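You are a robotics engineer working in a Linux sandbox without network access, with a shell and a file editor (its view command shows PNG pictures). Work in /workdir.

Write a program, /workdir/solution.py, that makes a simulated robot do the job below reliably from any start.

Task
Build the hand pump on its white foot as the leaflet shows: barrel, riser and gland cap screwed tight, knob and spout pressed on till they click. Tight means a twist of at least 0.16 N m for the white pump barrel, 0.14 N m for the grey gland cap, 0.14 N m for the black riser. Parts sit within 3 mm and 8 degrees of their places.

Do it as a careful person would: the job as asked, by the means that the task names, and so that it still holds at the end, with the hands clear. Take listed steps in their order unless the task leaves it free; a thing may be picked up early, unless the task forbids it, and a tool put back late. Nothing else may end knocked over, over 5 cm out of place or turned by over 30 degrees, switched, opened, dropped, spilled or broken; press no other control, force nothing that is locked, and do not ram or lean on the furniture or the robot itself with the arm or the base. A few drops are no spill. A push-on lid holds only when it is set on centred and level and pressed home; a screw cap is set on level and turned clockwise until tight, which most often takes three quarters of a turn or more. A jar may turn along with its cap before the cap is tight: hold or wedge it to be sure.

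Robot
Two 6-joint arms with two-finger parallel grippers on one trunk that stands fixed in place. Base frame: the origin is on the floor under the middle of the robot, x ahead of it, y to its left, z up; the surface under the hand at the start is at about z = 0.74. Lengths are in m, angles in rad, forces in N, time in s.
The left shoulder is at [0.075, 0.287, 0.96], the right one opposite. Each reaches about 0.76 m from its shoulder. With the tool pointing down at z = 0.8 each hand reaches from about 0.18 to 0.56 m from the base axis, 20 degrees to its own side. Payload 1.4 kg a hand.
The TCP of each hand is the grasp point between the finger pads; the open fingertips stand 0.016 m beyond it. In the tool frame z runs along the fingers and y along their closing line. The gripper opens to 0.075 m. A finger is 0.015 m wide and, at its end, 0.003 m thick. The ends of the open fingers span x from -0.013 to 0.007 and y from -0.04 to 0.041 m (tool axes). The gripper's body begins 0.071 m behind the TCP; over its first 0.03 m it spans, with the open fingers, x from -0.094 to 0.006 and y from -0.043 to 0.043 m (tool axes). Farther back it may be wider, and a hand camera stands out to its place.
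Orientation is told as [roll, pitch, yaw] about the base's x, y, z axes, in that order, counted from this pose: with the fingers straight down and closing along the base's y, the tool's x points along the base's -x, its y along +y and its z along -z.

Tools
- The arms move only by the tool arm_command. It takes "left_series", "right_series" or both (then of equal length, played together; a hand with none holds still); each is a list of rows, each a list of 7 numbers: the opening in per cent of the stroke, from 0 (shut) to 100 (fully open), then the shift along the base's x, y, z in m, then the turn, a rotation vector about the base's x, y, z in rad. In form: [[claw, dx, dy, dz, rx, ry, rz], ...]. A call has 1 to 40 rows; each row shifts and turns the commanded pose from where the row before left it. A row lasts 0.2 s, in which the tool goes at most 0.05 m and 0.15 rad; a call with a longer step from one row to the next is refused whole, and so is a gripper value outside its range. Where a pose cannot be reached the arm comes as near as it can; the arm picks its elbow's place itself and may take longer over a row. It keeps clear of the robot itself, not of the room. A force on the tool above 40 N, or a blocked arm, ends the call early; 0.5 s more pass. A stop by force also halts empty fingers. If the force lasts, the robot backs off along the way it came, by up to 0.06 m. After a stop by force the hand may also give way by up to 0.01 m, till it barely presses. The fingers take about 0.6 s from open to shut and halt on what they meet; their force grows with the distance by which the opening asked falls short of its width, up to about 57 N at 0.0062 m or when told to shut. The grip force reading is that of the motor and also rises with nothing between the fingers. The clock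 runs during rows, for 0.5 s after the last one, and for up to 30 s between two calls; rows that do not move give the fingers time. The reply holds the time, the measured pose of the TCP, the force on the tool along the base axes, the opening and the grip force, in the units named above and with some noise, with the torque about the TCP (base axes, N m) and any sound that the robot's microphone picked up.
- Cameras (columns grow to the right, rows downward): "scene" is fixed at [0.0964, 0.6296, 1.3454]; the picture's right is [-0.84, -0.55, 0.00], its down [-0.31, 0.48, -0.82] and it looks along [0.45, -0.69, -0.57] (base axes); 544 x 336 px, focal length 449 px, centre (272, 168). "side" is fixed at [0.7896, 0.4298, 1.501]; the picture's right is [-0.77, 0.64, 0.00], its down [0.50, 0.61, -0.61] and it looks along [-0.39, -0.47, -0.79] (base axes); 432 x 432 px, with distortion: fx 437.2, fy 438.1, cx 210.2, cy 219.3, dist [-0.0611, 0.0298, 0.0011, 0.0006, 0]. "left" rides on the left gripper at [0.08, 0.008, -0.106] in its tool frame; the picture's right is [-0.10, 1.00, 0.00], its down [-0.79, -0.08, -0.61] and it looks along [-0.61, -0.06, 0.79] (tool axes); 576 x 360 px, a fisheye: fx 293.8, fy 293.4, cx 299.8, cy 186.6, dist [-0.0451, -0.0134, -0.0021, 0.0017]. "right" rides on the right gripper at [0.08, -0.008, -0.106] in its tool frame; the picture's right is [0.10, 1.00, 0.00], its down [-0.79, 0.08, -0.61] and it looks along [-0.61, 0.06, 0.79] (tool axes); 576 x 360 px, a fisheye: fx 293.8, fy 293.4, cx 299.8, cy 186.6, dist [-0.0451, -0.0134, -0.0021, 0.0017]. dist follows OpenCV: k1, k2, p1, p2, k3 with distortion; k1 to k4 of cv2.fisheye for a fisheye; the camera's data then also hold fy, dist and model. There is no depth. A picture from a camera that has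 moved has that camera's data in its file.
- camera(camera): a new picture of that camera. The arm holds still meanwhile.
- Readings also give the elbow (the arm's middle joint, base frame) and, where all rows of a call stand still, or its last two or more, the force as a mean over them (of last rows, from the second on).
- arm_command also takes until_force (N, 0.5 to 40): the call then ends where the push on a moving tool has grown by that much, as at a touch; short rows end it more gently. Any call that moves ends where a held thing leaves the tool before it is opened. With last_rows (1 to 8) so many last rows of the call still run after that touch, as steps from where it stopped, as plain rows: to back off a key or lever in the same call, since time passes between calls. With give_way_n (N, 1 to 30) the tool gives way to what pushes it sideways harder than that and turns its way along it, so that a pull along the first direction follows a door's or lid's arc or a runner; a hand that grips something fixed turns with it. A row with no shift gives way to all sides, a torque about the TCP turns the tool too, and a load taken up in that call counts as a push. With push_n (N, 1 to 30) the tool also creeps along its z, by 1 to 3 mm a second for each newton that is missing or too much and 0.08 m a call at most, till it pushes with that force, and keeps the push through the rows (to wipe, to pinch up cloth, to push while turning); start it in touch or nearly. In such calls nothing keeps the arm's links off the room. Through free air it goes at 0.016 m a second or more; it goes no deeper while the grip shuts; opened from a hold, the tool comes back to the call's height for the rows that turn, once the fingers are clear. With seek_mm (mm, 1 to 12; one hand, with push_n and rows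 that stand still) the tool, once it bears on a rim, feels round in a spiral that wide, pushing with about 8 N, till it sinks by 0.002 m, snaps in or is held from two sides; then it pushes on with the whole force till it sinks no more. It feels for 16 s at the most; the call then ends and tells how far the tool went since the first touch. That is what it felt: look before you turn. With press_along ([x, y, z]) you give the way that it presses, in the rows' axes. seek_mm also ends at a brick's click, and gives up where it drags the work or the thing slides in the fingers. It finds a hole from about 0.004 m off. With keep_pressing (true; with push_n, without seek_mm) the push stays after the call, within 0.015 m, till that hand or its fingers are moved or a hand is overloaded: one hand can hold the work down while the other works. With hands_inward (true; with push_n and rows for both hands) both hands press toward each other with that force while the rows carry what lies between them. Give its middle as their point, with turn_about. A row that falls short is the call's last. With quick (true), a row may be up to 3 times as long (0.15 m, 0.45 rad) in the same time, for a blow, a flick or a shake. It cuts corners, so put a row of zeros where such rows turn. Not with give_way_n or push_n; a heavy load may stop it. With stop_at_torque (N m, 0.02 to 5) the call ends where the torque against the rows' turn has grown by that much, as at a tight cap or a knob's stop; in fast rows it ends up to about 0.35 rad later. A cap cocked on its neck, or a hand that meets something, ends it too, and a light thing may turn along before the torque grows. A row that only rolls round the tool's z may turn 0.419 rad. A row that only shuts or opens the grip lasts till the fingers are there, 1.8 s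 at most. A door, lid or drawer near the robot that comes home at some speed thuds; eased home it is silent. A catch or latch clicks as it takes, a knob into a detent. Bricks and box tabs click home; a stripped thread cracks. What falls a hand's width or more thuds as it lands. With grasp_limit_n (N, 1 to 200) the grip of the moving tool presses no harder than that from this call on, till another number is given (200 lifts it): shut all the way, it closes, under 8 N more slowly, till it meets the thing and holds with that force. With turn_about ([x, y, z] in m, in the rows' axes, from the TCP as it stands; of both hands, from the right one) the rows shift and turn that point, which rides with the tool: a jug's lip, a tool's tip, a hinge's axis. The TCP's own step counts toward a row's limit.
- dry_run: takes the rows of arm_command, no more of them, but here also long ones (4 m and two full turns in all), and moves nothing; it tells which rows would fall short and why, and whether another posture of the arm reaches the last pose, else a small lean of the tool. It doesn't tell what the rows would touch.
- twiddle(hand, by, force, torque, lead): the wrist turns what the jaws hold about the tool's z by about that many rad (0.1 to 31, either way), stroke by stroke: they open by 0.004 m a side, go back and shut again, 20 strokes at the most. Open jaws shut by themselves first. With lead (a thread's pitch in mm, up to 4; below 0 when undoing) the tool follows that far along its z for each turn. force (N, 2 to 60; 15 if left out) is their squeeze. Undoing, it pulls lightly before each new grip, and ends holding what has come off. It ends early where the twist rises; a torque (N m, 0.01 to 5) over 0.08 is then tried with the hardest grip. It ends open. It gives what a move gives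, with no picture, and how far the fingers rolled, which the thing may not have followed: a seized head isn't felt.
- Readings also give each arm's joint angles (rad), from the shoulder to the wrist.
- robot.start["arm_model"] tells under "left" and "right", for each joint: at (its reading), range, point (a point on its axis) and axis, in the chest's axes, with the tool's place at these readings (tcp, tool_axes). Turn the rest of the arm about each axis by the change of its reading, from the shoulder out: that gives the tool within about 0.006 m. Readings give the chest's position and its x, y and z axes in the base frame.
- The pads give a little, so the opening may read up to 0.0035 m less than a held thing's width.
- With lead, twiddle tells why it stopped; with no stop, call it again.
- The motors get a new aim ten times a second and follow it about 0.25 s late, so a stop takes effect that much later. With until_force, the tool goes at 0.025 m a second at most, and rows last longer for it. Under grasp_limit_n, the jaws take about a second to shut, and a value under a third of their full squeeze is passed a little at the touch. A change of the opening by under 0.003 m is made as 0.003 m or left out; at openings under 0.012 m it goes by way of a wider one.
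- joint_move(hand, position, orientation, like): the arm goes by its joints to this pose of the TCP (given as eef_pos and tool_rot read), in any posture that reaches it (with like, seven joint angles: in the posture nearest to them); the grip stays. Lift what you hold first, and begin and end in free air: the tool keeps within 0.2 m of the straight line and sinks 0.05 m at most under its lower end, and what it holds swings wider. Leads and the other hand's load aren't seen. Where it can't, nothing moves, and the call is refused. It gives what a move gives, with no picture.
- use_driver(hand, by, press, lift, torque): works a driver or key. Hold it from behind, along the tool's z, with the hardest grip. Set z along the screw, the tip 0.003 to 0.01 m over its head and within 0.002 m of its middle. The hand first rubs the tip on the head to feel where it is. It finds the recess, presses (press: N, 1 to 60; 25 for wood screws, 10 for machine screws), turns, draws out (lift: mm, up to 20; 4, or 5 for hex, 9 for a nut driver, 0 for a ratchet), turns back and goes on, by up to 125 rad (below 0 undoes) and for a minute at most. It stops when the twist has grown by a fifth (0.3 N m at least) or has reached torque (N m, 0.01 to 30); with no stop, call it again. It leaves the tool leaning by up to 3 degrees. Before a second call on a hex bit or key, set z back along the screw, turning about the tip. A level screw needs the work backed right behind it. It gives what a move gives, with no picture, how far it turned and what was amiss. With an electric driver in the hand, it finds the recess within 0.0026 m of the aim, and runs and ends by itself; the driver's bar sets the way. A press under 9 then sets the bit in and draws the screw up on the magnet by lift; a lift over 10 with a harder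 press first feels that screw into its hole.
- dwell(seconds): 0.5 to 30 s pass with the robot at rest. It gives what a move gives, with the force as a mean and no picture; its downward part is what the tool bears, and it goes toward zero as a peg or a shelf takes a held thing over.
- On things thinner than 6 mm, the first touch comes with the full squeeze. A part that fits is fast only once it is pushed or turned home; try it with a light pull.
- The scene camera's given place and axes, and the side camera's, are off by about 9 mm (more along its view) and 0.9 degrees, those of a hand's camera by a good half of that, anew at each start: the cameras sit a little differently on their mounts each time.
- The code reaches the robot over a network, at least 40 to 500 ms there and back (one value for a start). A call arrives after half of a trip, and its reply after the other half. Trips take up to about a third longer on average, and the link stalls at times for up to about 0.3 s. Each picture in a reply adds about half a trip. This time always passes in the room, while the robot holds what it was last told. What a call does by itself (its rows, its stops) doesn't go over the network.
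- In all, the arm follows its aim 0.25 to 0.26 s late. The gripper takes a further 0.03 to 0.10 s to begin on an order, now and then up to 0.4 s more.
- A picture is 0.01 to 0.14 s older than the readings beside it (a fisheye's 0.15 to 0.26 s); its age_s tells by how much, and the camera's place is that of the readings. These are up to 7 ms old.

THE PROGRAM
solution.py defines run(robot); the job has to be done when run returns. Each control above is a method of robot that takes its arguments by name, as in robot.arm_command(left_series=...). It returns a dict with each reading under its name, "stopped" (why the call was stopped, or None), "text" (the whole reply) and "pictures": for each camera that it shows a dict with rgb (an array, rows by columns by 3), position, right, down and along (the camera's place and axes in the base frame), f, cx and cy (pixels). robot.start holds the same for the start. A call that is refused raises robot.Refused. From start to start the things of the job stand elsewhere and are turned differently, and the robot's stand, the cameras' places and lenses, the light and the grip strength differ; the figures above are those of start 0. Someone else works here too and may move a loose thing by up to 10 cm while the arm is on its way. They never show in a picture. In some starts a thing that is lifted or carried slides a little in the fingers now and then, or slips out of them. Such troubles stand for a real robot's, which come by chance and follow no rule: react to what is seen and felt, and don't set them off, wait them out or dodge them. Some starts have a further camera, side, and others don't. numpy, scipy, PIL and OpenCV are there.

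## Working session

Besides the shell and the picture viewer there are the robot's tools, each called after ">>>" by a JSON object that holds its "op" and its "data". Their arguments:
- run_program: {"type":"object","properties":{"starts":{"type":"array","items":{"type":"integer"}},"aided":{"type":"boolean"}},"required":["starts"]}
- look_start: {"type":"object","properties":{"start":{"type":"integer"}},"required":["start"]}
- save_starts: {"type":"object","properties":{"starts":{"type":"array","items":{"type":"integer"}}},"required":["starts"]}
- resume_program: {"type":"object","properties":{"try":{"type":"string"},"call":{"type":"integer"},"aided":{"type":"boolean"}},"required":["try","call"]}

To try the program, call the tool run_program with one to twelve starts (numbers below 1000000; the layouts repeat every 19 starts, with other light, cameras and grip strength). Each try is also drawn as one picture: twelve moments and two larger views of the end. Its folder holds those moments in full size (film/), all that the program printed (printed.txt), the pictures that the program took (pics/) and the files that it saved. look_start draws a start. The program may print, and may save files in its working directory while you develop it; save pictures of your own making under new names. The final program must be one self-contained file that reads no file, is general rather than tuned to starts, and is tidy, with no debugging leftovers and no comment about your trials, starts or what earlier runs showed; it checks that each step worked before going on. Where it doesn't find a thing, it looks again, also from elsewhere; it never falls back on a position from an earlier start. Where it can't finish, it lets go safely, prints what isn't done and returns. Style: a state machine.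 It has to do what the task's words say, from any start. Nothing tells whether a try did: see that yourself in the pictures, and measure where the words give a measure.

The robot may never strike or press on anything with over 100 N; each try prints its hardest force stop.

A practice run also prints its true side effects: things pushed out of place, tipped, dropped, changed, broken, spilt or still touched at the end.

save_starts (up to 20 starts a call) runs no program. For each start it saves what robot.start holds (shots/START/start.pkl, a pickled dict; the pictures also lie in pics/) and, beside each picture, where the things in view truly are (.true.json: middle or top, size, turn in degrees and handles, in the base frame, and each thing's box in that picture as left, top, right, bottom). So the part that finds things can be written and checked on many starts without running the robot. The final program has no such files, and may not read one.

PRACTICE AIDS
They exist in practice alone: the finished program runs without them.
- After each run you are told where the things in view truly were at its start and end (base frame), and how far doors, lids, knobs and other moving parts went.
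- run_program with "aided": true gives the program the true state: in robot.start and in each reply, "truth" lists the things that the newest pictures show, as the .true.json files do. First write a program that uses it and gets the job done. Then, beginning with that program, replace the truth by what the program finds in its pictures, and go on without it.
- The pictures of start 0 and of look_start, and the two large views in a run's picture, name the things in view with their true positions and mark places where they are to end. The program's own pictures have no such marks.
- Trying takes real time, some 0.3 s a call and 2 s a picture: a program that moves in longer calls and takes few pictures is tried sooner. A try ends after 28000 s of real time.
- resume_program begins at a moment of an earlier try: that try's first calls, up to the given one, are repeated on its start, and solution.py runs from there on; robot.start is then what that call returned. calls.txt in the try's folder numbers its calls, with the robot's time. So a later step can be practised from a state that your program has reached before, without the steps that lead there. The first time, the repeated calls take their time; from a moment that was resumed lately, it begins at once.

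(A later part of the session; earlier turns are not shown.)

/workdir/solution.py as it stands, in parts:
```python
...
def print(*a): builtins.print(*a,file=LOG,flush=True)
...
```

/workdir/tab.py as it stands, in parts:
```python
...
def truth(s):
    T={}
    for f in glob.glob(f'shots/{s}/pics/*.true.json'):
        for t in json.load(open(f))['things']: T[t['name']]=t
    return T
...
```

```bash
cd /workdir && cat src/40_arm.py src/45_motion.py src/50_foot.py src/55_colours.py src/70_bench.py
```

```text
# ---------------------------------------------------------------------------- the arms' build

JOINT_LOW = np.array([-2.583, -1.536, 0.035, -1.536, 0.035, -2.059])
JOINT_HIGH = np.array([3.019, 2.059, 3.054, 1.536, 3.107, 2.059])
UPPER_ARM, FOREARM, WRIST_LINK = 0.264, np.hypot(0.245, 0.06), 0.074
FOREARM_CRANK = np.arctan2(0.06, 0.245)
WRIST_TO_TCP = np.array([0.044, 0.0, 0.1663])
WRIST_TO_TOOL = rot_y(np.pi / 2)


def arm_base(hand):
    return np.array([0.06, 0.3 * SIDE[hand], 0.96])


def arm_chain(hand, q):
    """For joint angles q: the tool's pose, and a point and the axis of each joint."""
    side = SIDE[hand]
    swing = rot_z(-side * q[..., 0])
    out, across = swing[..., 0], swing[..., 1]
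    pitches = q[..., 1], q[..., 1] + q[..., 2] - FOREARM_CRANK, q[..., 1] + q[..., 2] + q[..., 3]
    points = [arm_base(hand) + 0 * out, arm_base(hand) + 0.02 * out]
    for length, pitch in zip((UPPER_ARM, FOREARM, WRIST_LINK), pitches):
        points.append(points[-1] + length * (np.sin(pitch)[..., None] * out + np.cos(pitch)[..., None] * UP))
    wrist = swing @ rot_y(pitches[2] - np.pi / 2) @ rot_z(side * (q[..., 4] - np.pi / 2))
    turn = wrist @ rot_x(-side * q[..., 5]) @ WRIST_TO_TOOL
    axes = [0 * out - side * UP, across, across, across, side * wrist[..., 2], -side * wrist[..., 0]]
    return (frame(turn, points[-1] + turn @ WRIST_TO_TCP),
            np.stack(points + points[-1:], axis=-2), np.stack(axes, axis=-2))


def solve_joints(hand, tool):
    """The joint angles for tool poses, and how far they stay from the joints' limits and from a
    stretched elbow; that margin is below zero where a pose is out of reach."""
    side = SIDE[hand]
    wrist = tool[..., :3, 3] - tool[..., :3, :3] @ WRIST_TO_TCP - arm_base(hand)
    swing = np.arctan2(wrist[..., 1], wrist[..., 0])
    turn = rot_z(-swing) @ tool[..., :3, :3] @ WRIST_TO_TOOL.T
    yaw = np.arcsin(np.clip(turn[..., 1, 0], -1, 1))
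    pitch = np.pi + wrap(np.arctan2(-turn[..., 2, 0], turn[..., 0, 0]) - np.pi / 2)
    roll = np.arctan2(-turn[..., 1, 2], turn[..., 1, 1])
    out = np.hypot(wrist[..., 0], wrist[..., 1]) - 0.02 - WRIST_LINK * np.sin(pitch)
    high = wrist[..., 2] - WRIST_LINK * np.cos(pitch)
    cosine = (out ** 2 + high ** 2 - UPPER_ARM ** 2 - FOREARM ** 2) / (2 * UPPER_ARM * FOREARM)
    bend = np.arccos(np.clip(cosine, -1, 1))
    lean = np.arctan2(out, high) - np.arctan2(FOREARM * np.sin(bend), UPPER_ARM + FOREARM * np.cos(bend))
    q = np.stack([-side * swing, lean, bend + FOREARM_CRANK, pitch - lean - bend - FOREARM_CRANK,
                  np.pi / 2 + side * yaw, -side * roll], axis=-1)
    margin = np.minimum(q - JOINT_LOW, JOINT_HIGH - q).min(axis=-1)
    return q, np.minimum(margin, 1.5 * (0.985 - cosine))


def jacobian(hand, q):
    tool, points, axes = arm_chain(hand, q)
    return np.hstack([np.cross(axes, tool[:3, 3] - points), axes]).T


def gravity_torques(hand, q):
    tool, points, axes = arm_chain(hand, q)
    masses = ((1.5, (points[..., 1, :] + points[..., 2, :]) / 2, 2),
              (1.0, (points[..., 2, :] + points[..., 3, :]) / 2, 3),
              (0.45, points[..., 3, :], 3), (0.4, points[..., 4, :], 4),
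              (0.7, tool[..., :3, :] @ [-0.044, 0, -0.1, 1], 6))
    torques = np.zeros(np.shape(q))
    for mass, centre, bearers in masses:
        moments = np.cross(centre[..., None, :] - points, -9.81 * mass * UP)
        torques[..., :bearers] += np.sum(moments * axes, axis=-1)[..., :bearers]
    return torques
class ArmModel:
    """Where the tool truly is for given readings, learned from sights of the foot.

    Its values come in sixes: the pose of the arm's base, the joints' zeros, their give under
    gravity, their backlash, and the seat of the gripper."""
    USUAL = np.concatenate([np.zeros(6), [0, -0.015, 0, 0.03, 0, 0], [0, 0.0015, 0.0015, 0.012, 0.012, 0],
                            [0.001, 0, -0.001, -0.001, 0, 0], np.zeros(6)])
    SPREAD = np.concatenate([[0.03, 0.03, 0.004, 0.003, 0.003, 0.08], [0.005, 0.03, 0.03, 0.04, 0.04, 0.06],
                             [1e-5, 0.001, 0.001, 0.008, 0.008, 1e-5], np.full(6, 0.0025),
                             np.full(3, 0.0015), np.full(3, 0.008)])
    SCATTER = np.diag(np.repeat([0.6 * MM, 0.2 * DEG], 3) ** 2)

    def __init__(self, hand):
        self.hand = hand
        self.values, self.doubt = self.USUAL.copy(), np.diag(self.SPREAD ** 2)
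        self.mount = frame()
        self.sights = []

    def terms(self, q, trailing, values):
        offsets = (values[..., 6:12] + values[..., 12:18] * gravity_torques(self.hand, q)
                   + values[..., 18:24] * trailing)
        return twist(values[..., :6]), offsets, twist(values[..., 24:])

    def tool(self, q, trailing=0.0, values=None):
        base, offsets, seat = self.terms(q, trailing, self.values if values is None else values)
        return base @ arm_chain(self.hand, q + offsets)[0] @ seat

    def joints(self, tool, trailing=0.0):
        """The readings at which the tool is truly at these poses, and their margins."""
        base, _, seat = self.terms(np.zeros(6), 0.0, self.values)
        q, margin = solve_joints(self.hand, inverse(base) @ tool @ inverse(seat))
        if q.size < 3000:
            q = q - self.terms(q - self.values[6:12], trailing, self.values)[1]
        else:
            q = q - self.values[6:12] - self.values[12:18] * [0, 6.5, 5.2, 0.4, 0, 0]
        bend = q[..., 2] - FOREARM_CRANK
        limits = np.minimum(q - JOINT_LOW, JOINT_HIGH - q).min(axis=-1)
        return q, np.minimum(np.minimum(limits, 1.5 * (0.985 - np.cos(np.maximum(bend, 0)))), margin + 0.04)

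    def camera(self, q, trailing):
        """The camera's poses, and how they change with each value."""
        poses = self.tool(q, trailing, self.values + 1e-5 * np.eye(31, 30, -1)[:, None]) @ self.mount
        return poses[0], 1e5 * difference(poses[1:], poses[0]).transpose(1, 2, 0)

    def expect(self, q, trailing):
        """The camera's pose at these readings and its covariance."""
        poses, slopes = self.camera(q[None], trailing[None])
        return poses[0], slopes[0] @ self.doubt @ slopes[0].T + self.SCATTER

    def learn(self, q, trailing, camera, covariance):
        self.sights.append((q, trailing, camera, np.linalg.inv(covariance + self.SCATTER)))
        q, trailing, seen, weights = (np.array(x) for x in zip(*self.sights))
        for first_round in (True, False, False):
            poses, slopes = self.camera(q, trailing)
            miss = difference(seen, poses)
            trust = 1 / (1 + np.einsum("ni,nij,nj->n", miss, weights, miss) / 20)
            if first_round:
                trust[-1] = 1
            weighted = slopes.transpose(0, 2, 1) @ weights * trust[:, None, None]
            self.doubt = np.linalg.inv((weighted @ slopes).sum(axis=0) + np.diag(self.SPREAD ** -2))
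            self.values += self.doubt @ (np.einsum("nij,nj->i", weighted, miss)
                                         - (self.values - self.USUAL) / self.SPREAD ** 2)


class Arm:
    """One arm with its gripper and camera. Friction makes each joint trail its aim, so careful
    moves aim ahead by that lag, which is learned on the way."""
    STROKE = 0.075
    LAG = np.array([0.011, 0.010, 0.012, 0.018, 0.015, 0.017])
    LAG_PER_LOAD = np.array([0, 0.0024, 0.0012, 0.010, 0.010, 0])
    RUN_UP = np.array([0.018, 0.04, 0.04, 0.04, 0.03, 0.03])

    def __init__(self, robot, hand):
        self.robot, self.hand, self.model = robot, hand, ArmModel(hand)
        self.extra_lag = {1: np.zeros(6), -1: np.zeros(6)}
        self.ways = np.ones(6)
        self.opening = self.STROKE
        self.read(robot.start)
        self.aim = self.q

    def read(self, reply):
        self.reply = reply
        roll, pitch, yaw = reply[f"{self.hand}_tool_rot"]
        self.reading = frame(rot_z(yaw) @ rot_y(pitch) @ rot_x(roll) @ TOOL_DOWN, reply[f"{self.hand}_eef_pos"])
        self.q = solve_joints(self.hand, self.reading)[0]
        self.width = reply[f"{self.hand}_gripper_width"]

    @property
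    def trailing(self):
        return np.tanh((self.q - self.aim) / 0.003)

    @property
    def tool(self):
        return self.model.tool(self.q, self.trailing)

    def bodies(self):
        return gripper_bodies(self.tool, self.width)

    def send(self, aims=(), opening=None, hold=2, **options):
        """Plays one row to each of the aims, or more where they lie far apart, then rows that
        stand still. Returns whether all of them ran."""
        if opening is not None:
            self.opening = min(opening, self.STROKE)
        path = [self.aim]
        for aim in aims:
            count = int(abs(aim - path[-1]).max() / 0.14) + 1
            while True:
                piece = np.linspace(path[-1], aim, count + 1)
                poses = arm_chain(self.hand, piece)[0]
                steps = difference(poses[1:], poses[:-1])
                if norm(steps[:, :3]).max() < 0.04 and norm(steps[:, 3:]).max() < 0.13:
                    break
                count += 1
            path += list(piece[1:])
        path = np.array(path + path[-1:] * hold)
        poses = arm_chain(self.hand, path)[0]
        rows = [[100 * self.opening / self.STROKE, *step] for step in difference(poses[1:], poses[:-1]).tolist()]
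        for first in range(0, len(rows), 40):
            self.read(self.robot.arm_command(**{f"{self.hand}_series": rows[first:first + 40]}, **options))
            if self.reply["stopped"] or "out of reach" in self.reply["text"]:
                self.aim = self.q
                return False
        self.aim = path[-1]
        return True

    def lead(self, q, ways):
        """How far the aim has to be ahead for the joints to move in these ways at q."""
        lag = self.LAG + self.LAG_PER_LOAD * abs(gravity_torques(self.hand, q))
        return ways * (lag + np.where(ways > 0, self.extra_lag[1], self.extra_lag[-1]))

    def aims_along(self, path):
        """The aims that take the joints along a path. A joint turns round only for a move that counts."""
        aims, furthest = [], self.q
        for q in path:
            self.ways = np.where((q - furthest) * self.ways < -0.002, -self.ways, self.ways)
            furthest = np.where((q - furthest) * self.ways > 0, q, furthest)
            aims.append(np.clip(q + self.lead(q, self.ways), JOINT_LOW + 0.004, JOINT_HIGH - 0.004))
        return aims

    def learn_lag(self, goal, moved, gain):
        short = np.clip((goal - self.q) * self.ways, -0.012, 0.012)
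        for way, extra in self.extra_lag.items():
            extra += gain * short * (moved & (self.ways == way))
            np.clip(extra, -0.015, 0.03, out=extra)

    def run(self, path, **options):
        """A quick move through these joint angles, eased at its end."""
        last = path[-1] - (path[-2] if len(path) > 1 else self.q)
        ease = min(1.0, 0.1 / (abs(last).max() + 1e-9))
        return self.send(self.aims_along([*path[:-1], *(path[-1] - last * ease * share
                                                         for share in (0.8, 0.35, 0.1, 0))]), **options)

    def glide(self, tools, **options):
        """A slow move with a row to each of the true tool poses."""
        return self.send(self.aims_along(self.model.joints(np.array(tools), -self.ways)[0]), **options)

    def straight(self, tool, start=None, step=4 * MM, **options):
        start = self.tool if start is None else start
        way = difference(tool, start)
        count = int(max(norm(way[:3]), 0.1 * norm(way[3:])) / step) + 1
        return self.glide(nudged(start, way * np.linspace(0, 1, count + 1)[1:, None]), **options)

    def settle(self, tool, onward, tolerance=0.6 * MM, tries=4, point=(0, 0, 0)):
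        """Brings a point of the tool exactly to its place by a run-up in which each joint moves the
        way that it will go on, as the tool goes onward. Returns the miss across that direction."""
        change = self.model.joints(shifted(tool, 0.025 * onward))[0] - self.model.joints(tool)[0]
        ways = np.where(change < 0, -1.0, 1.0)
        goal = self.model.joints(tool, -ways)[0]
        run_up = ways * np.maximum(abs(change), self.RUN_UP * [1, 0.5, 0.5, 0.5, 1, 1])
        for _ in range(tries):
            shares = (0.5, 1, 1, 0.85, 0.7, 0.55, 0.4, 0.27, 0.16, 0.07, 0)
            if not self.send(self.aims_along([goal - run_up * share for share in shares])):
                return np.inf
            self.learn_lag(goal, np.ones(6, bool), 0.7)
            miss = apply(self.tool, np.array(point)) - apply(tool, np.array(point))
            across = norm(miss - onward * (miss @ onward))
            if across < tolerance and abs(miss @ onward) < 3 * tolerance + MM:
                break
        return across

    def picture(self):
        return View(self.robot.camera(camera=self.hand)["pictures"][self.hand])

    def find_mount(self):
        """Learns how the camera sits, from the outline of the open fingers in a few pictures."""
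        views = [self.picture() for _ in range(2)]
        given = inverse(self.reading) @ views[0].pose
        for view in views:
            view.pose = given
        fits = [fit_pose(FingerOutline(self.width), views, frame(place=given[:3, 2] * depth), spread(5 * MM, 0.3 * DEG),
                         (20, 14, 8, 5, 3, 2, 2), expected=frame(), pivot=given[:3, 3]) for depth in (-8 * MM, 0, 8 * MM)]
        best = max(fits, key=lambda fit: fit.support)
        self.model.mount = inverse(best.pose) @ given
        return best.support

    def view(self):
        """A picture placed by the arm's model, with the gripper masked out."""
        view = self.picture()
        view.pose = self.model.mount
        mask = np.zeros(view.usable.shape, np.uint8)
        for body in gripper_bodies(frame(), self.width)[:2 * len(FINGER)]:
            corners = apply(body.pose, body.shape.corners)
            dense = np.vstack([line(a, b, 3) for a in corners for b in corners])
            cv2.fillConvexPoly(mask, cv2.convexHull(np.rint(view.project(dense)).astype(np.int32)), 1)
        mask[300:, 90:510] = 1
        view.usable &= cv2.dilate(mask, np.ones((5, 5), np.uint8)) == 0
        view.pose = self.tool @ self.model.mount
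        return view
# ---------------------------------------------------------------------------- finding the foot

def ramp(value, low, high):
    return np.clip((value - low) / (high - low), 0, 1)


def log_colours(view):
    return np.log(cv2.GaussianBlur(view.rgb.astype(np.float32), (0, 0), 0.7) + 4)


def guess_foot(view):
    """Rough poses of the foot: where the picture, laid out flat, has a white oval on a wooden board."""
    cell = 4 * MM
    x, y = np.meshgrid(np.arange(0.1, 0.95, cell), np.arange(-0.6, 0.6, cell), indexing="ij")
    pixels = view.project(np.stack([x, y, 0 * x + TABLE_Z + 22 * MM], axis=-1))
    seen = (view.usable[view.index(pixels)] & (norm(np.stack([x, y], -1) - view.eye[:2]) < 0.5)).astype(np.float32)
    red, green, blue = np.moveaxis(log_colours(view)[view.index(pixels)], -1, 0)
    light = green - np.percentile(green[seen > 0], 30)
    wood = ramp(red - blue, 0.2, 0.38) * ramp(light, -0.3, 0)
    white = ramp(light, 0.15, 0.4) * (1 - wood)
    u, v = np.mgrid[-34:35, -34:35] * cell
    found = []
    for yaw in np.arange(-90, 90, 10) * DEG:
        across, along = u * np.cos(yaw) + v * np.sin(yaw), v * np.cos(yaw) - u * np.sin(yaw)
        oval = np.hypot(across, along - np.clip(along, -48 * MM, 48 * MM))
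        rim = np.maximum(abs(across) - 55 * MM, abs(along) - 100 * MM)
        score = np.ones_like(seen)
        for area, feature in ((oval < 27 * MM, white), ((oval > 36 * MM) & (rim < -2 * MM), wood),
                              ((rim > 8 * MM) & (rim < 24 * MM), 1 - np.maximum(wood, white))):
            kernel = (area / area.sum()).astype(np.float32)
            score *= (cv2.filter2D((feature * seen).astype(np.float32), -1, kernel)
                      / np.maximum(cv2.filter2D(seen, -1, kernel), 0.8))
        best = np.unravel_index(score.argmax(), score.shape)
        found.append((score[best], yaw, x[best], y[best]))
    score, yaw, x, y = max(found)
    return [frame(rot_z(yaw + flip), (x, y, TABLE_Z)) for flip in (0, np.pi)] if score > 0.25 else []


def hose_blueness(view, foot):
    pixels = view.project(apply(foot, line((34 * MM, 40 * MM, 28 * MM), (52 * MM, 40 * MM, 28 * MM), 6)))
    window = pixels[:, None] + np.mgrid[-3:4, -3:4].reshape(2, -1).T
    red, _, blue = np.moveaxis(log_colours(view)[view.index(window)], -1, 0)
    return ramp((blue - red).max(axis=1), 0.3, 0.8).mean()


def search_foot(view):
    """The foot's pose by this picture alone, or None where it doesn't show well."""
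    fits = [fit_pose(FOOT, [view], pose, spread(0.03, 5 * DEG), (10, 8, 6, 4, 3, 2, 2)) for pose in guess_foot(view)]
    if fits:
        merits = [fit.support + 0.1 * hose_blueness(view, fit.pose) for fit in fits]
        best = fits[int(np.argmax(merits))]
        if best.support > 0.6 and best.count > 100 and abs(merits[0] - merits[1]) > 0.03:
            return best.pose
    return None


def sight_foot(arm, view, foot, blockers):
    """Teaches the arm's model from the foot in a picture, and places the picture by it.
    Returns whether the foot was seen well enough."""
    camera, covariance = arm.model.expect(arm.q, arm.trailing)
    if view.shows(apply(foot, circle(12) * [0.04, 0.08, 0] + FOOT.middle)).sum() < 3 or norm(foot[:3, 3] - view.eye) > 0.55:
        return False
    sight = foot[:3, 3] - view.eye
    to_foot = np.hstack([np.eye(3), np.cross(sight, np.eye(3))])
    doubt = np.sqrt(np.trace(to_foot @ covariance @ to_foot.T)) / norm(sight) * view.focal[0]
    start = foot
    if not arm.model.sights:
        start = search_foot(view)
        if start is None:
            return False
    elif doubt > 3:
        turns = np.arange(-1, 1.01, 1 / min(doubt, 16)) * min(2.2 * doubt, 40) / view.focal[0]
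        rolls = (0, -0.025, 0.025) if doubt > 8 else (0,)
        turns = rot(np.array([(a, b, c) for a in turns for b in turns for c in rolls]) @ view.pose[:3, :3].T)
        others = frame(turns, view.eye - turns @ view.eye) @ foot
        start = others[outline_scores(FOOT, [view], foot, others, blockers).argmax()]
    reaches = (7, 5, 3, 2, 2) if doubt > 3 else (4, 3, 2, 2)
    fit = fit_pose(FOOT, [view], start, np.linalg.inv(9 * covariance), reaches, blockers, foot, view.eye)
    if fit.support < 0.55 or fit.count < 50:
        return False
    seen = foot @ inverse(fit.pose) @ view.pose
    noise = 4 * np.linalg.inv(fit.information + spread(0.05, 10 * DEG))
    arm.model.learn(arm.q, arm.trailing, seen, noise)
    camera, covariance = arm.model.expect(arm.q, arm.trailing)
    view.pose = nudged(camera, covariance @ np.linalg.solve(covariance + noise, difference(seen, camera)))
    return True
# ---------------------------------------------------------------------------- colours and free space

class Palette:
    """Sorts one camera's pixels into colour classes, judged against the white foot and the table."""

    def __init__(self):
        self.whites, self.tables = [], []

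    def learn(self, view, foot, blockers):
        colours = log_colours(view)
        plate = np.vstack([line((x, -25 * MM, 29 * MM), (x, 15 * MM, 29 * MM), 12) for x in (-0.012, 0, 0.012)])
        around = np.vstack([circle(80) * [0.08 + k, 0.125 + k, 0] for k in np.arange(0, 0.08, 0.01)])
        for points, found in ((plate, self.whites), (around, self.tables)):
            placed = apply(foot, points)
            shown = view.shows(placed, blockers)
            if shown.mean() > 0.4:
                red, green, blue = colours[view.index(view.project(placed[shown]))].T
                tints = np.stack([red - green, blue - green], axis=1)[green < np.log(245)]
                if len(tints) > 10:
                    near = norm(tints[:, None] - tints[::3]) < 0.04
                    found.append(tints[near[:, near.sum(axis=0).argmax()]].mean(axis=0))

    def sort(self, view):
        """Gives the view a map for each class, from 0 to 1."""
        table = np.median(self.tables, axis=0)
        white = np.median(self.whites, axis=0) if self.whites else table + [0.13, -0.04]
        gap = max(white[0] - table[0], 0.08)
        red, green, blue = np.moveaxis(log_colours(view) - np.float32([white[0], 0, white[1]]), -1, 0)
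        redder, bluer = red - green + white[0] - table[0], blue - green + white[1] - table[1]
        tinted = (redder < 0.42 * gap) & (redder > -0.16) & (abs(bluer) < 0.11) & view.usable
        weights = tinted / (ndimage.uniform_filter(tinted.astype(np.float32), 5) + 1e-6) < 1.05
        typical = np.median(green[tinted & weights]) if (tinted & weights).sum() > 500 else np.median(green)
        light = green - typical
        bare = tinted & (light > -0.85) & (light < 0.6)
        bare = cv2.morphologyEx(cv2.medianBlur(bare.astype(np.uint8), 3), cv2.MORPH_OPEN, np.ones((4, 4), np.uint8))
        plain = (1 - bare) * ramp(np.hypot(red - green, blue - green), 0.26, 0.16)
        classes = dict(table=bare, green=ramp(green - np.maximum(red + 0.2, blue), 0.1, 0.22),
                       red=ramp(red - np.maximum(green, blue), 0.4, 0.6), blue=ramp(blue - red, 0.45, 0.65),
                       yellow=ramp(green - blue, 0.7, 1.0) * ramp(red - green, 0.3, 0.2),
                       white=plain * ramp(light, 0.0, 0.3), black=ramp(light, -0.45, -0.8) * (1 - bare),
                       grey=plain * ramp(light, -1.0, -0.6) * ramp(light, 0.75, 0.5), metal=plain * ramp(light, -1.3, -0.7))
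        view.classes = {name: (255 * share * view.usable).astype(np.uint8) for name, share in classes.items()}


def silhouette(view, bodies, grow):
    mask = np.zeros(view.usable.shape, np.uint8)
    for body in bodies:
        corners = body.shape.corners if isinstance(body.shape, Convex) else body.shape.skin(4 * MM)[0]
        pixels = view.project(apply(body.pose, corners))
        if isinstance(body.shape, Convex):
            cv2.fillConvexPoly(mask, cv2.convexHull(np.rint(pixels).astype(np.int32)), 1)
        else:
            dots = np.zeros_like(mask)
            dots[view.index(pixels)] = 1
            size = int(3 * MM * view.focal[0] / max(norm(body.pose[:3, 3] - view.eye), 0.08)) + 1
            mask |= cv2.dilate(dots, np.ones((2 * size + 1,) * 2, np.uint8))
    return cv2.dilate(mask, np.ones((2 * grow + 1,) * 2, np.uint8)) > 0
class Bench:
    def __init__(self, robot):
        self.arms = {hand: Arm(robot, hand) for hand in HANDS}
        self.palettes = {hand: Palette() for hand in HANDS}
        self.foot = None
```

```bash
cd /workdir && cat solution.py dev/util.py tab.py mont.py; cat runs/010_start20/log.txt; ls runs/010_start20 runs/010_start20/pics
```

```text
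import sys;sys.path.insert(0,'/workdir/dev')
from util import *
import builtins
LOG=open("log.txt","w")
def print(*a): builtins.print(*a,file=LOG,flush=True)
CORN=np.vstack([s.corners for s in (FINGER[0],FINGER[2],PALM,CAMERA_CASE)])
def sight_poses(a,target,foot,dist=(.2,.32),seed=0,beta=(12,34)):
    g=np.random.default_rng(seed);N=2500;b=arm_base(a.hand);rad=np.arctan2(*(target-b)[1::-1])
    R=tilted_tool([0,0,0],rad+g.uniform(-1,1,N),g.uniform(0,60,N)*DEG)[:,:3,:3]@rot_z(g.uniform(-1.2,1.2,N))
    be=g.uniform(*beta,N)*DEG;d=np.stack([-np.sin(be),g.uniform(-.25,.25,N),np.cos(be)],1)
    loc=a.model.mount[:3,3]+unit(d)*g.uniform(*dist,N)[:,None]
    T=frame(R,target-(R@loc[...,None])[...,0]);q,m=a.model.joints(T);P=apply(inverse(foot)@T,CORN)
    k=(m>.06)&(P[...,2].min(1)>.12)&(P[...,0].max(1)<.12);return T[k],q[k]
def run(robot):
    A={h:Arm(robot,h) for h in HANDS};log=[];foot=None
    def go(a,p,hd,t):
        s=SIDE[a.hand];q,m=a.model.joints(tilted_tool([p[0],p[1]*s,p[2]],hd*s*DEG,t*DEG));assert m>0,(p,m)
        a.run([q])
    def via(a,q):
        up=np.array([0,-.12,0,0,0,0]);a.run([a.q+up,q+up,q])
    for h in HANDS: go(A[h],(.3,.36,.97),0,0)
    for h in HANDS:
        a=A[h]
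        go(a,(.42,.28,.93),0,15);print(h,a.find_mount())
        for p,hd,t in[((.42,.28,.93),0,15),((.42,.08,.94),-15,20),((.44,.14,.93),-45,25)]:
            go(a,p,hd,t);v=a.view()
            if foot is None:
                p=search_foot(v)
                if p is not None: foot=frame(rot_z(np.arctan2(p[1,0],p[0,0])),[p[0,3],p[1,3],TABLE_Z])
            ok=foot is not None and sight_foot(a,v,foot,[]);log.append(pack(v,a,ok=ok,what='s'))
        T,Q=sight_poses(a,apply(foot,FOOT.middle),foot);_,J=a.model.camera(Q,0*Q);print(len(Q))
        for i in range(6):
            S=J@a.model.doubt@J.transpose(0,2,1)+a.model.SCATTER*3;k=(np.linalg.slogdet(S)[1]).argmax()
            via(a,Q[k]);v=a.view();p0=v.pose;ok=sight_foot(a,v,foot,[]);log.append(pack(v,a,ok=ok,what='c'))
            e=(v.pose@inverse(p0)@a.tool)[:3,3]-a.tool[:3,3];print(ok,(e*1e3).round(1),(difference(v.pose,p0)[3:]/DEG).round(2))
            J[k]*=0
        for x,y in((.14,.04),(.12,.25),(-.06,.25)):
            c=apply(foot,np.array([x,y*SIDE[h],0]));T,Q=sight_poses(a,c,foot,(.24,.32),beta=(18,30))
            if len(Q):
                k=unit((T@a.model.mount)[:,:3,3]-c)[:,2].argmax();via(a,Q[k]);v=a.view();ok=sight_foot(a,v,foot,[]);log.append(pack(v,a,ok=ok,what='e'));print('e',ok)
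        print(a.model.values.reshape(5,6))
        via(a,a.model.joints(tilted_tool([.3,.36*SIDE[h],.97],0,0))[0])
    pickle.dump((foot,log,{h:A[h].model for h in HANDS}),open('log.pkl','wb'))
import sys;sys.path.insert(0,'/workdir')
from lib import *
import pickle,time,glob,os
np.set_printoptions(precision=4,suppress=True,linewidth=170)
def pack(v,a=None,**k):
    d=dict(rgb=v.rgb,usable=v.usable,pose=v.pose,focal=v.focal,centre=v.centre,lens=v.lens,**k)
    if a: d.update(hand=a.hand,q=a.q,tr=a.trailing,mount=a.model.mount,width=a.width,tool=a.tool)
    return d
def unpack(d):
    v=View(dict(rgb=d['rgb'],f=d['focal'][0],fy=d['focal'][1],cx=d['centre'][0],cy=d['centre'][1],model='fisheye',dist=d['lens'],right=[1,0,0],down=[0,1,0],along=[0,0,1],position=[0,0,0]))
    v.pose=d['pose'];v.usable=d['usable'];v.d=d;return v
def draw(v,bodies,s=2,at=None,R=70,blockers=(),pts=()):
    im=cv2.resize((255*(v.rgb[...,::-1]/255.)**.75).astype(np.uint8),None,fx=s,fy=s,interpolation=cv2.INTER_CUBIC)
    L=[apply(b.pose,v.outline(b,blockers)[0]) for b in bodies]+list(pts)
    for P,c in zip(L,[(0,0,255),(0,255,255),(255,0,255),(0,255,0),(255,255,0)]*9):
        for u in (v.project(P)+.5)*s-.5: cv2.circle(im,(int(u[0]*16),int(u[1]*16)),13,c,-1,cv2.LINE_AA,4)
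    if at is not None:
        u=np.rint(v.project(np.array(at))*s).astype(int);r=int(R*s);u=np.clip(u,0,[im.shape[1],im.shape[0]]);im=cv2.copyMakeBorder(im,r,r,r,r,0)[u[1]:u[1]+2*r,u[0]:u[0]+2*r]
    return im[::-1,::-1].copy()
def sheet(ims,cols,f='/workdir/v/a.png'):
    H=max(i.shape[0] for i in ims);W=max(i.shape[1] for i in ims)
    ims=[cv2.copyMakeBorder(i,0,H-i.shape[0],0,W-i.shape[1],0) for i in ims]
    while len(ims)%cols: ims.append(ims[0]*0)
    cv2.imwrite(f,np.vstack([np.hstack(ims[i:i+cols]) for i in range(0,len(ims),cols)]))
class FakeArm:
    def __init__(s,h): s.hand=h;s.model=ArmModel(h)
    def load(s,d):
        s.q=d['q'];s.trailing=d['tr'];s.model.mount=d['mount'];v=unpack(d);v.pose=s.model.tool(s.q,s.trailing)@s.model.mount;return v
import json,glob,pickle,sys
names=["green strainer","red inlet valve","yellow outlet valve","pump plunger","white pump barrel","black riser","grey gland cap","blue pump knob","swivel spout"]
def truth(s):
    T={}
    for f in glob.glob(f'shots/{s}/pics/*.true.json'):
        for t in json.load(open(f))['things']: T[t['name']]=t
    return T
if __name__=='__main__':
  for n in names:
    print(n)
    for s in range(19):
        t=truth(s).get(n)
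        print('  ',s,t and (t['centre'],t['size'],t['yaw'],t['tilt'],t['foot_top_z']))
  print(set(k for s in range(19) for k in truth(s)))
import sys,cv2,numpy as np,glob,os
# mont.py out cols scale rot files...
out,cols,sc,rot=sys.argv[1],int(sys.argv[2]),float(sys.argv[3]),int(sys.argv[4]);ims=[]
for f in sys.argv[5:]:
    im=cv2.imread(f)
    if rot and ('left' in f or 'right' in f): im=im[::-1,::-1]
    im=cv2.resize(im,(int(576*sc),int(360*sc)),interpolation=cv2.INTER_CUBIC if sc>1 else cv2.INTER_AREA);cv2.putText(im,os.path.basename(f)[:-4],(5,18),0,.6,(0,255,255),1);ims.append(im)
while len(ims)%cols: ims.append(ims[0]*0)
cv2.imwrite(out,np.vstack([np.hstack(ims[i:i+cols]) for i in range(0,len(ims),cols)]))
left 0.8535732942178464
427
True [-0.3 -0.6 -0.9] [ 0.43 -0.46  0.11]
True [-1.5  1.   1.2] [-0.34 -0.25 -0.2 ]
True [-1.4  1.2  0.9] [-0.03 -0.06 -0.03]
True [-1.1  0.4 -0.5] [-0.03  0.15 -0.04]
True [-0.6 -0.5  0.6] [0.04 0.16 0.05]
True [-0.9 -0.8  1. ] [-0.16  0.03 -0.09]
e True
e False
e True
[[-0.0242  0.0022  0.0015  0.002  -0.0015  0.0002]
 [ 0.0002 -0.0191  0.0095 -0.0294  0.0061  0.0023]
 [ 0.      0.0011  0.0012  0.0098  0.0127  0.    ]
 [ 0.0023  0.0006  0.     -0.0005  0.0005  0.0009]
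 [ 0.0003 -0.0002 -0.0016  0.003  -0.0048  0.0002]]
right 0.7973474196843768
117
True [ 5.7 -2.8 -5.2] [-1.46  0.05 -0.27]
True [ 1.  -2.2  1.6] [ 0.23 -0.45 -0.12]
True [-0.5 -2.2  1.4] [ 0.12 -0.47  0.03]
True [ 0.4 -0.1  0.7] [ 0.04 -0.13 -0.04]
True [-0.6 -0.  -0.3] [ 0.04 -0.05  0.07]
True [ 1.2 -0.4  0.2] [-0.14  0.11 -0.17]
e True
e True
e False
[[-0.0235  0.0012 -0.     -0.0026 -0.0026  0.    ]
 [ 0.0002 -0.0131 -0.0009 -0.0247 -0.0018 -0.0986]
 [ 0.      0.0011  0.0015  0.0114  0.0146  0.    ]
 [ 0.0027  0.0009  0.0006  0.0002  0.0008  0.0014]
 [-0.0001  0.0004 -0.0015 -0.0056 -0.0032 -0.0023]]
runs/010_start20:
calls.txt
film
film.png
log.pkl
log.txt
pics
printed.txt
solution.py

runs/010_start20/pics:
000_left.json
000_left.png
000_right.json
000_right.png
000_scene.json
000_scene.png
000_side.json
000_side.png
005_left.json
005_left.png
006_left.json
006_left.png
008_left.json
008_left.png
011_left.json
011_left.png
013_left.json
013_left.png
016_left.json
016_left.png
020_left.json
020_left.png
023_left.json
023_left.png
026_left.json
026_left.png
029_left.json
029_left.png
032_left.json
032_left.png
034_left.json
034_left.png
037_left.json
037_left.png
039_left.json
039_left.png
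043_right.json
043_right.png
044_right.json
044_right.png
047_right.json
047_right.png
049_right.json
049_right.png
052_right.json
052_right.png
055_right.json
055_right.png
058_right.json
058_right.png
061_right.json
061_right.png
063_right.json
063_right.png
066_right.json
066_right.png
068_right.json
068_right.png
071_right.json
071_right.png
074_right.json
074_right.png
076_right.json
076_right.png
```

View /workdir/start0/pics/000_side.png

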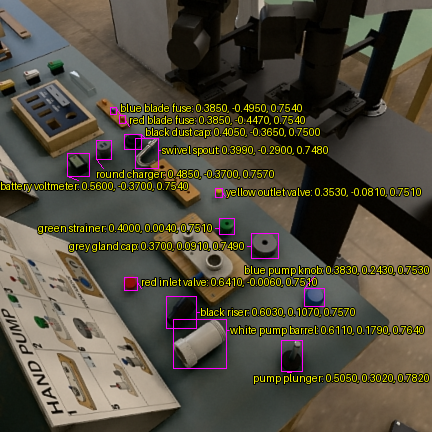

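```bash
cd /workdir && python mont.py v/a.png 4 0.8 1 $(ls runs/010_start20/pics/*.png | grep -v 000_ | grep -v -e 005_ -e 006_ -e 043_ -e 044_) && python tab.py | head -200 | awk 'NR<200' | cut -c1-110 | head -190 > v/tab.txt; python - <<'E'
import sys;sys.path.insert(0,'/workdir')
from tab import *
import numpy as np
for s in range(19):
    T=truth(s)
    b=[k for k in T if 'board' in k or 'foot' in k]
    print(s,' '.join(f"{n.split()[-1][:4]}({T[n]['centre'][0]:.2f},{T[n]['centre'][1]:.2f},{T[n]['centre'][2]-.74:.3f})" if n in T else n.split()[-1][:4]+'?' for n in names))
print(T.keys())
E
```

```text
0 stra(0.40,0.00,0.011) valv(0.64,-0.01,0.011) valv(0.35,-0.08,0.011) plun(0.51,0.30,0.042) barr(0.61,0.18,0.024) rise(0.60,0.11,0.017) cap(0.37,0.09,0.009) knob(0.38,0.24,0.013) spou(0.40,-0.29,0.008)
1 stra(0.47,0.39,0.011) valv(0.42,-0.14,0.011) valv(0.44,0.04,0.011) plun(0.57,0.29,0.042) barr(0.73,0.10,0.024) rise(0.60,-0.03,0.017) cap(0.47,0.31,0.009) knob(0.47,0.17,0.013) spou(0.48,0.12,0.008)
2 stra(0.59,0.02,0.011) valv(0.54,-0.23,0.011) valv(0.30,-0.12,0.011) plun(0.69,-0.17,0.042) barr(0.38,-0.06,0.024) rise(0.39,-0.25,0.017) cap(0.53,0.05,0.009) knob(0.66,0.09,0.013) spou(0.43,-0.34,0.008)
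3 stra(0.38,-0.07,0.011) valv(0.59,-0.04,0.011) valv(0.34,0.12,0.011) plun(0.42,0.27,0.042) barr(0.52,0.27,0.024) rise(0.64,0.04,0.017) cap(0.44,0.17,0.009) knob(0.45,0.33,0.013) spou(0.52,-0.18,0.008)
4 stra(0.44,-0.29,0.011) valv(0.44,0.00,0.011) valv(0.50,0.07,0.011) plun(0.56,0.15,0.042) barr(0.74,0.23,0.024) rise(0.43,-0.20,0.017) cap(0.45,-0.06,0.009) knob(0.50,0.16,0.013) spou(0.51,-0.30,0.008)
5 stra(0.54,-0.17,0.011) valv(0.39,-0.02,0.011) valv(0.47,0.02,0.008) plun(0.65,0.03,0.042) barr(0.55,0.17,0.024) rise(0.44,-0.10,0.017) cap(0.45,0.17,0.009) knob(0.68,0.22,0.013) spou(0.62,-0.32,0.008)
6 stra(0.39,0.03,0.011) valv(0.55,-0.11,0.011) valv(0.45,-0.23,0.011) plun(0.36,0.13,0.042) barr(0.47,0.29,0.024) rise(0.61,0.00,0.017) cap(0.59,0.20,0.009) knob(0.38,0.21,0.013) spou(0.45,-0.07,0.008)
7 stra(0.34,0.14,0.011) valv(0.49,-0.27,0.011) valv(0.50,-0.22,0.011) plun(0.45,0.14,0.042) barr(0.53,0.23,0.024) rise(0.59,0.01,0.017) cap(0.60,-0.10,0.009) knob(0.59,0.10,0.013) spou(0.35,-0.23,0.008)
8 stra(0.68,-0.07,0.011) valv(0.40,-0.05,0.011) valv(0.47,-0.30,0.011) plun(0.34,-0.10,0.042) barr(0.56,-0.22,0.024) rise(0.40,-0.29,0.017) cap(0.57,0.10,0.009) knob(0.59,-0.05,0.013) spou(0.38,-0.39,0.008)
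9 stra(0.39,0.13,0.011) valv(0.63,-0.11,0.011) valv(0.38,0.19,0.011) plun(0.51,0.33,0.042) barr(0.57,0.05,0.024) rise(0.33,-0.16,0.017) cap(0.41,0.28,0.009) knob(0.57,0.38,0.013) spou(0.52,-0.11,0.008)
10 stra(0.48,0.18,0.011) valv(0.36,-0.20,0.011) valv(0.57,-0.28,0.011) plun(0.63,-0.07,0.042) barr(0.65,0.09,0.024) rise(0.54,0.00,0.017) cap(0.37,-0.05,0.009) knob(0.41,0.04,0.013) spou(0.58,-0.11,0.008)
11 stra(0.39,0.03,0.011) valv(0.53,-0.22,0.011) valv(0.34,-0.02,0.011) plun(0.58,0.32,0.042) barr(0.59,0.19,0.024) rise(0.39,-0.22,0.017) cap(0.59,-0.04,0.009) knob(0.41,0.30,0.013) spou(0.37,-0.10,0.008)
12 stra(0.33,0.20,0.011) valv(0.37,0.05,0.011) valv(0.37,0.12,0.011) plun(0.41,0.24,0.042) barr(0.46,0.38,0.024) rise(0.54,-0.03,0.017) cap(0.52,0.30,0.009) knob(0.60,0.27,0.013) spou(0.55,-0.17,0.008)
13 stra(0.53,-0.21,0.011) valv(0.65,-0.07,0.011) valv(0.58,-0.36,0.011) plun(0.45,-0.04,0.042) barr(0.65,0.08,0.024) rise(0.61,-0.20,0.017) cap(0.50,0.17,0.009) knob(0.45,0.24,0.013) spou(0.37,-0.31,0.006)
14 stra(0.35,0.40,0.011) valv(0.54,-0.20,0.011) valv(0.47,-0.14,0.011) plun(0.49,0.33,0.042) barr(0.64,0.18,0.024) rise(0.54,-0.09,0.017) cap(0.40,0.07,0.009) knob(0.38,0.34,0.013) spou(0.38,-0.23,0.008)
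15 stra(0.51,0.28,0.011) valv(0.58,0.04,0.011) valv(0.33,0.03,0.011) plun(0.35,0.10,0.042) barr(0.61,0.31,0.024) rise(0.59,0.13,0.017) cap(0.52,0.41,0.009) knob(0.44,0.28,0.013) spou(0.64,-0.08,0.008)
16 stra(0.62,-0.06,0.011) valv(0.38,-0.04,0.011) valv(0.58,0.07,0.011) plun(0.38,0.33,0.042) barr(0.62,0.26,0.024) rise(0.38,0.07,0.017) cap(0.43,0.24,0.009) knob(0.52,0.20,0.013) spou(0.47,-0.17,0.008)
17 stra(0.38,0.02,0.011) valv(0.38,-0.14,0.011) valv(0.50,-0.17,0.011) plun(0.57,0.21,0.042) barr(0.40,0.14,0.024) rise(0.51,-0.26,0.017) cap(0.46,0.24,0.009) knob(0.53,0.15,0.013) spou(0.33,-0.33,0.008)
18 stra(0.60,0.20,0.011) valv(0.39,0.09,0.011) valv(0.34,-0.04,0.011) plun(0.62,0.05,0.042) barr(0.57,0.27,0.024) rise(0.60,-0.20,0.017) cap(0.34,0.36,0.009) knob(0.33,0.06,0.013) spou(0.51,-0.07,0.008)
dict_keys(['green strainer', 'red inlet valve', 'yellow outlet valve', 'pump plunger', 'white pump barrel', 'black riser', 'grey gland cap', 'blue pump knob', 'swivel spout', 'red blade fuse', 'blue blade fuse', 'orange blade fuse', 'black dust cap', 'round charger', 'switch panel fascia', 'battery voltmeter'])
```

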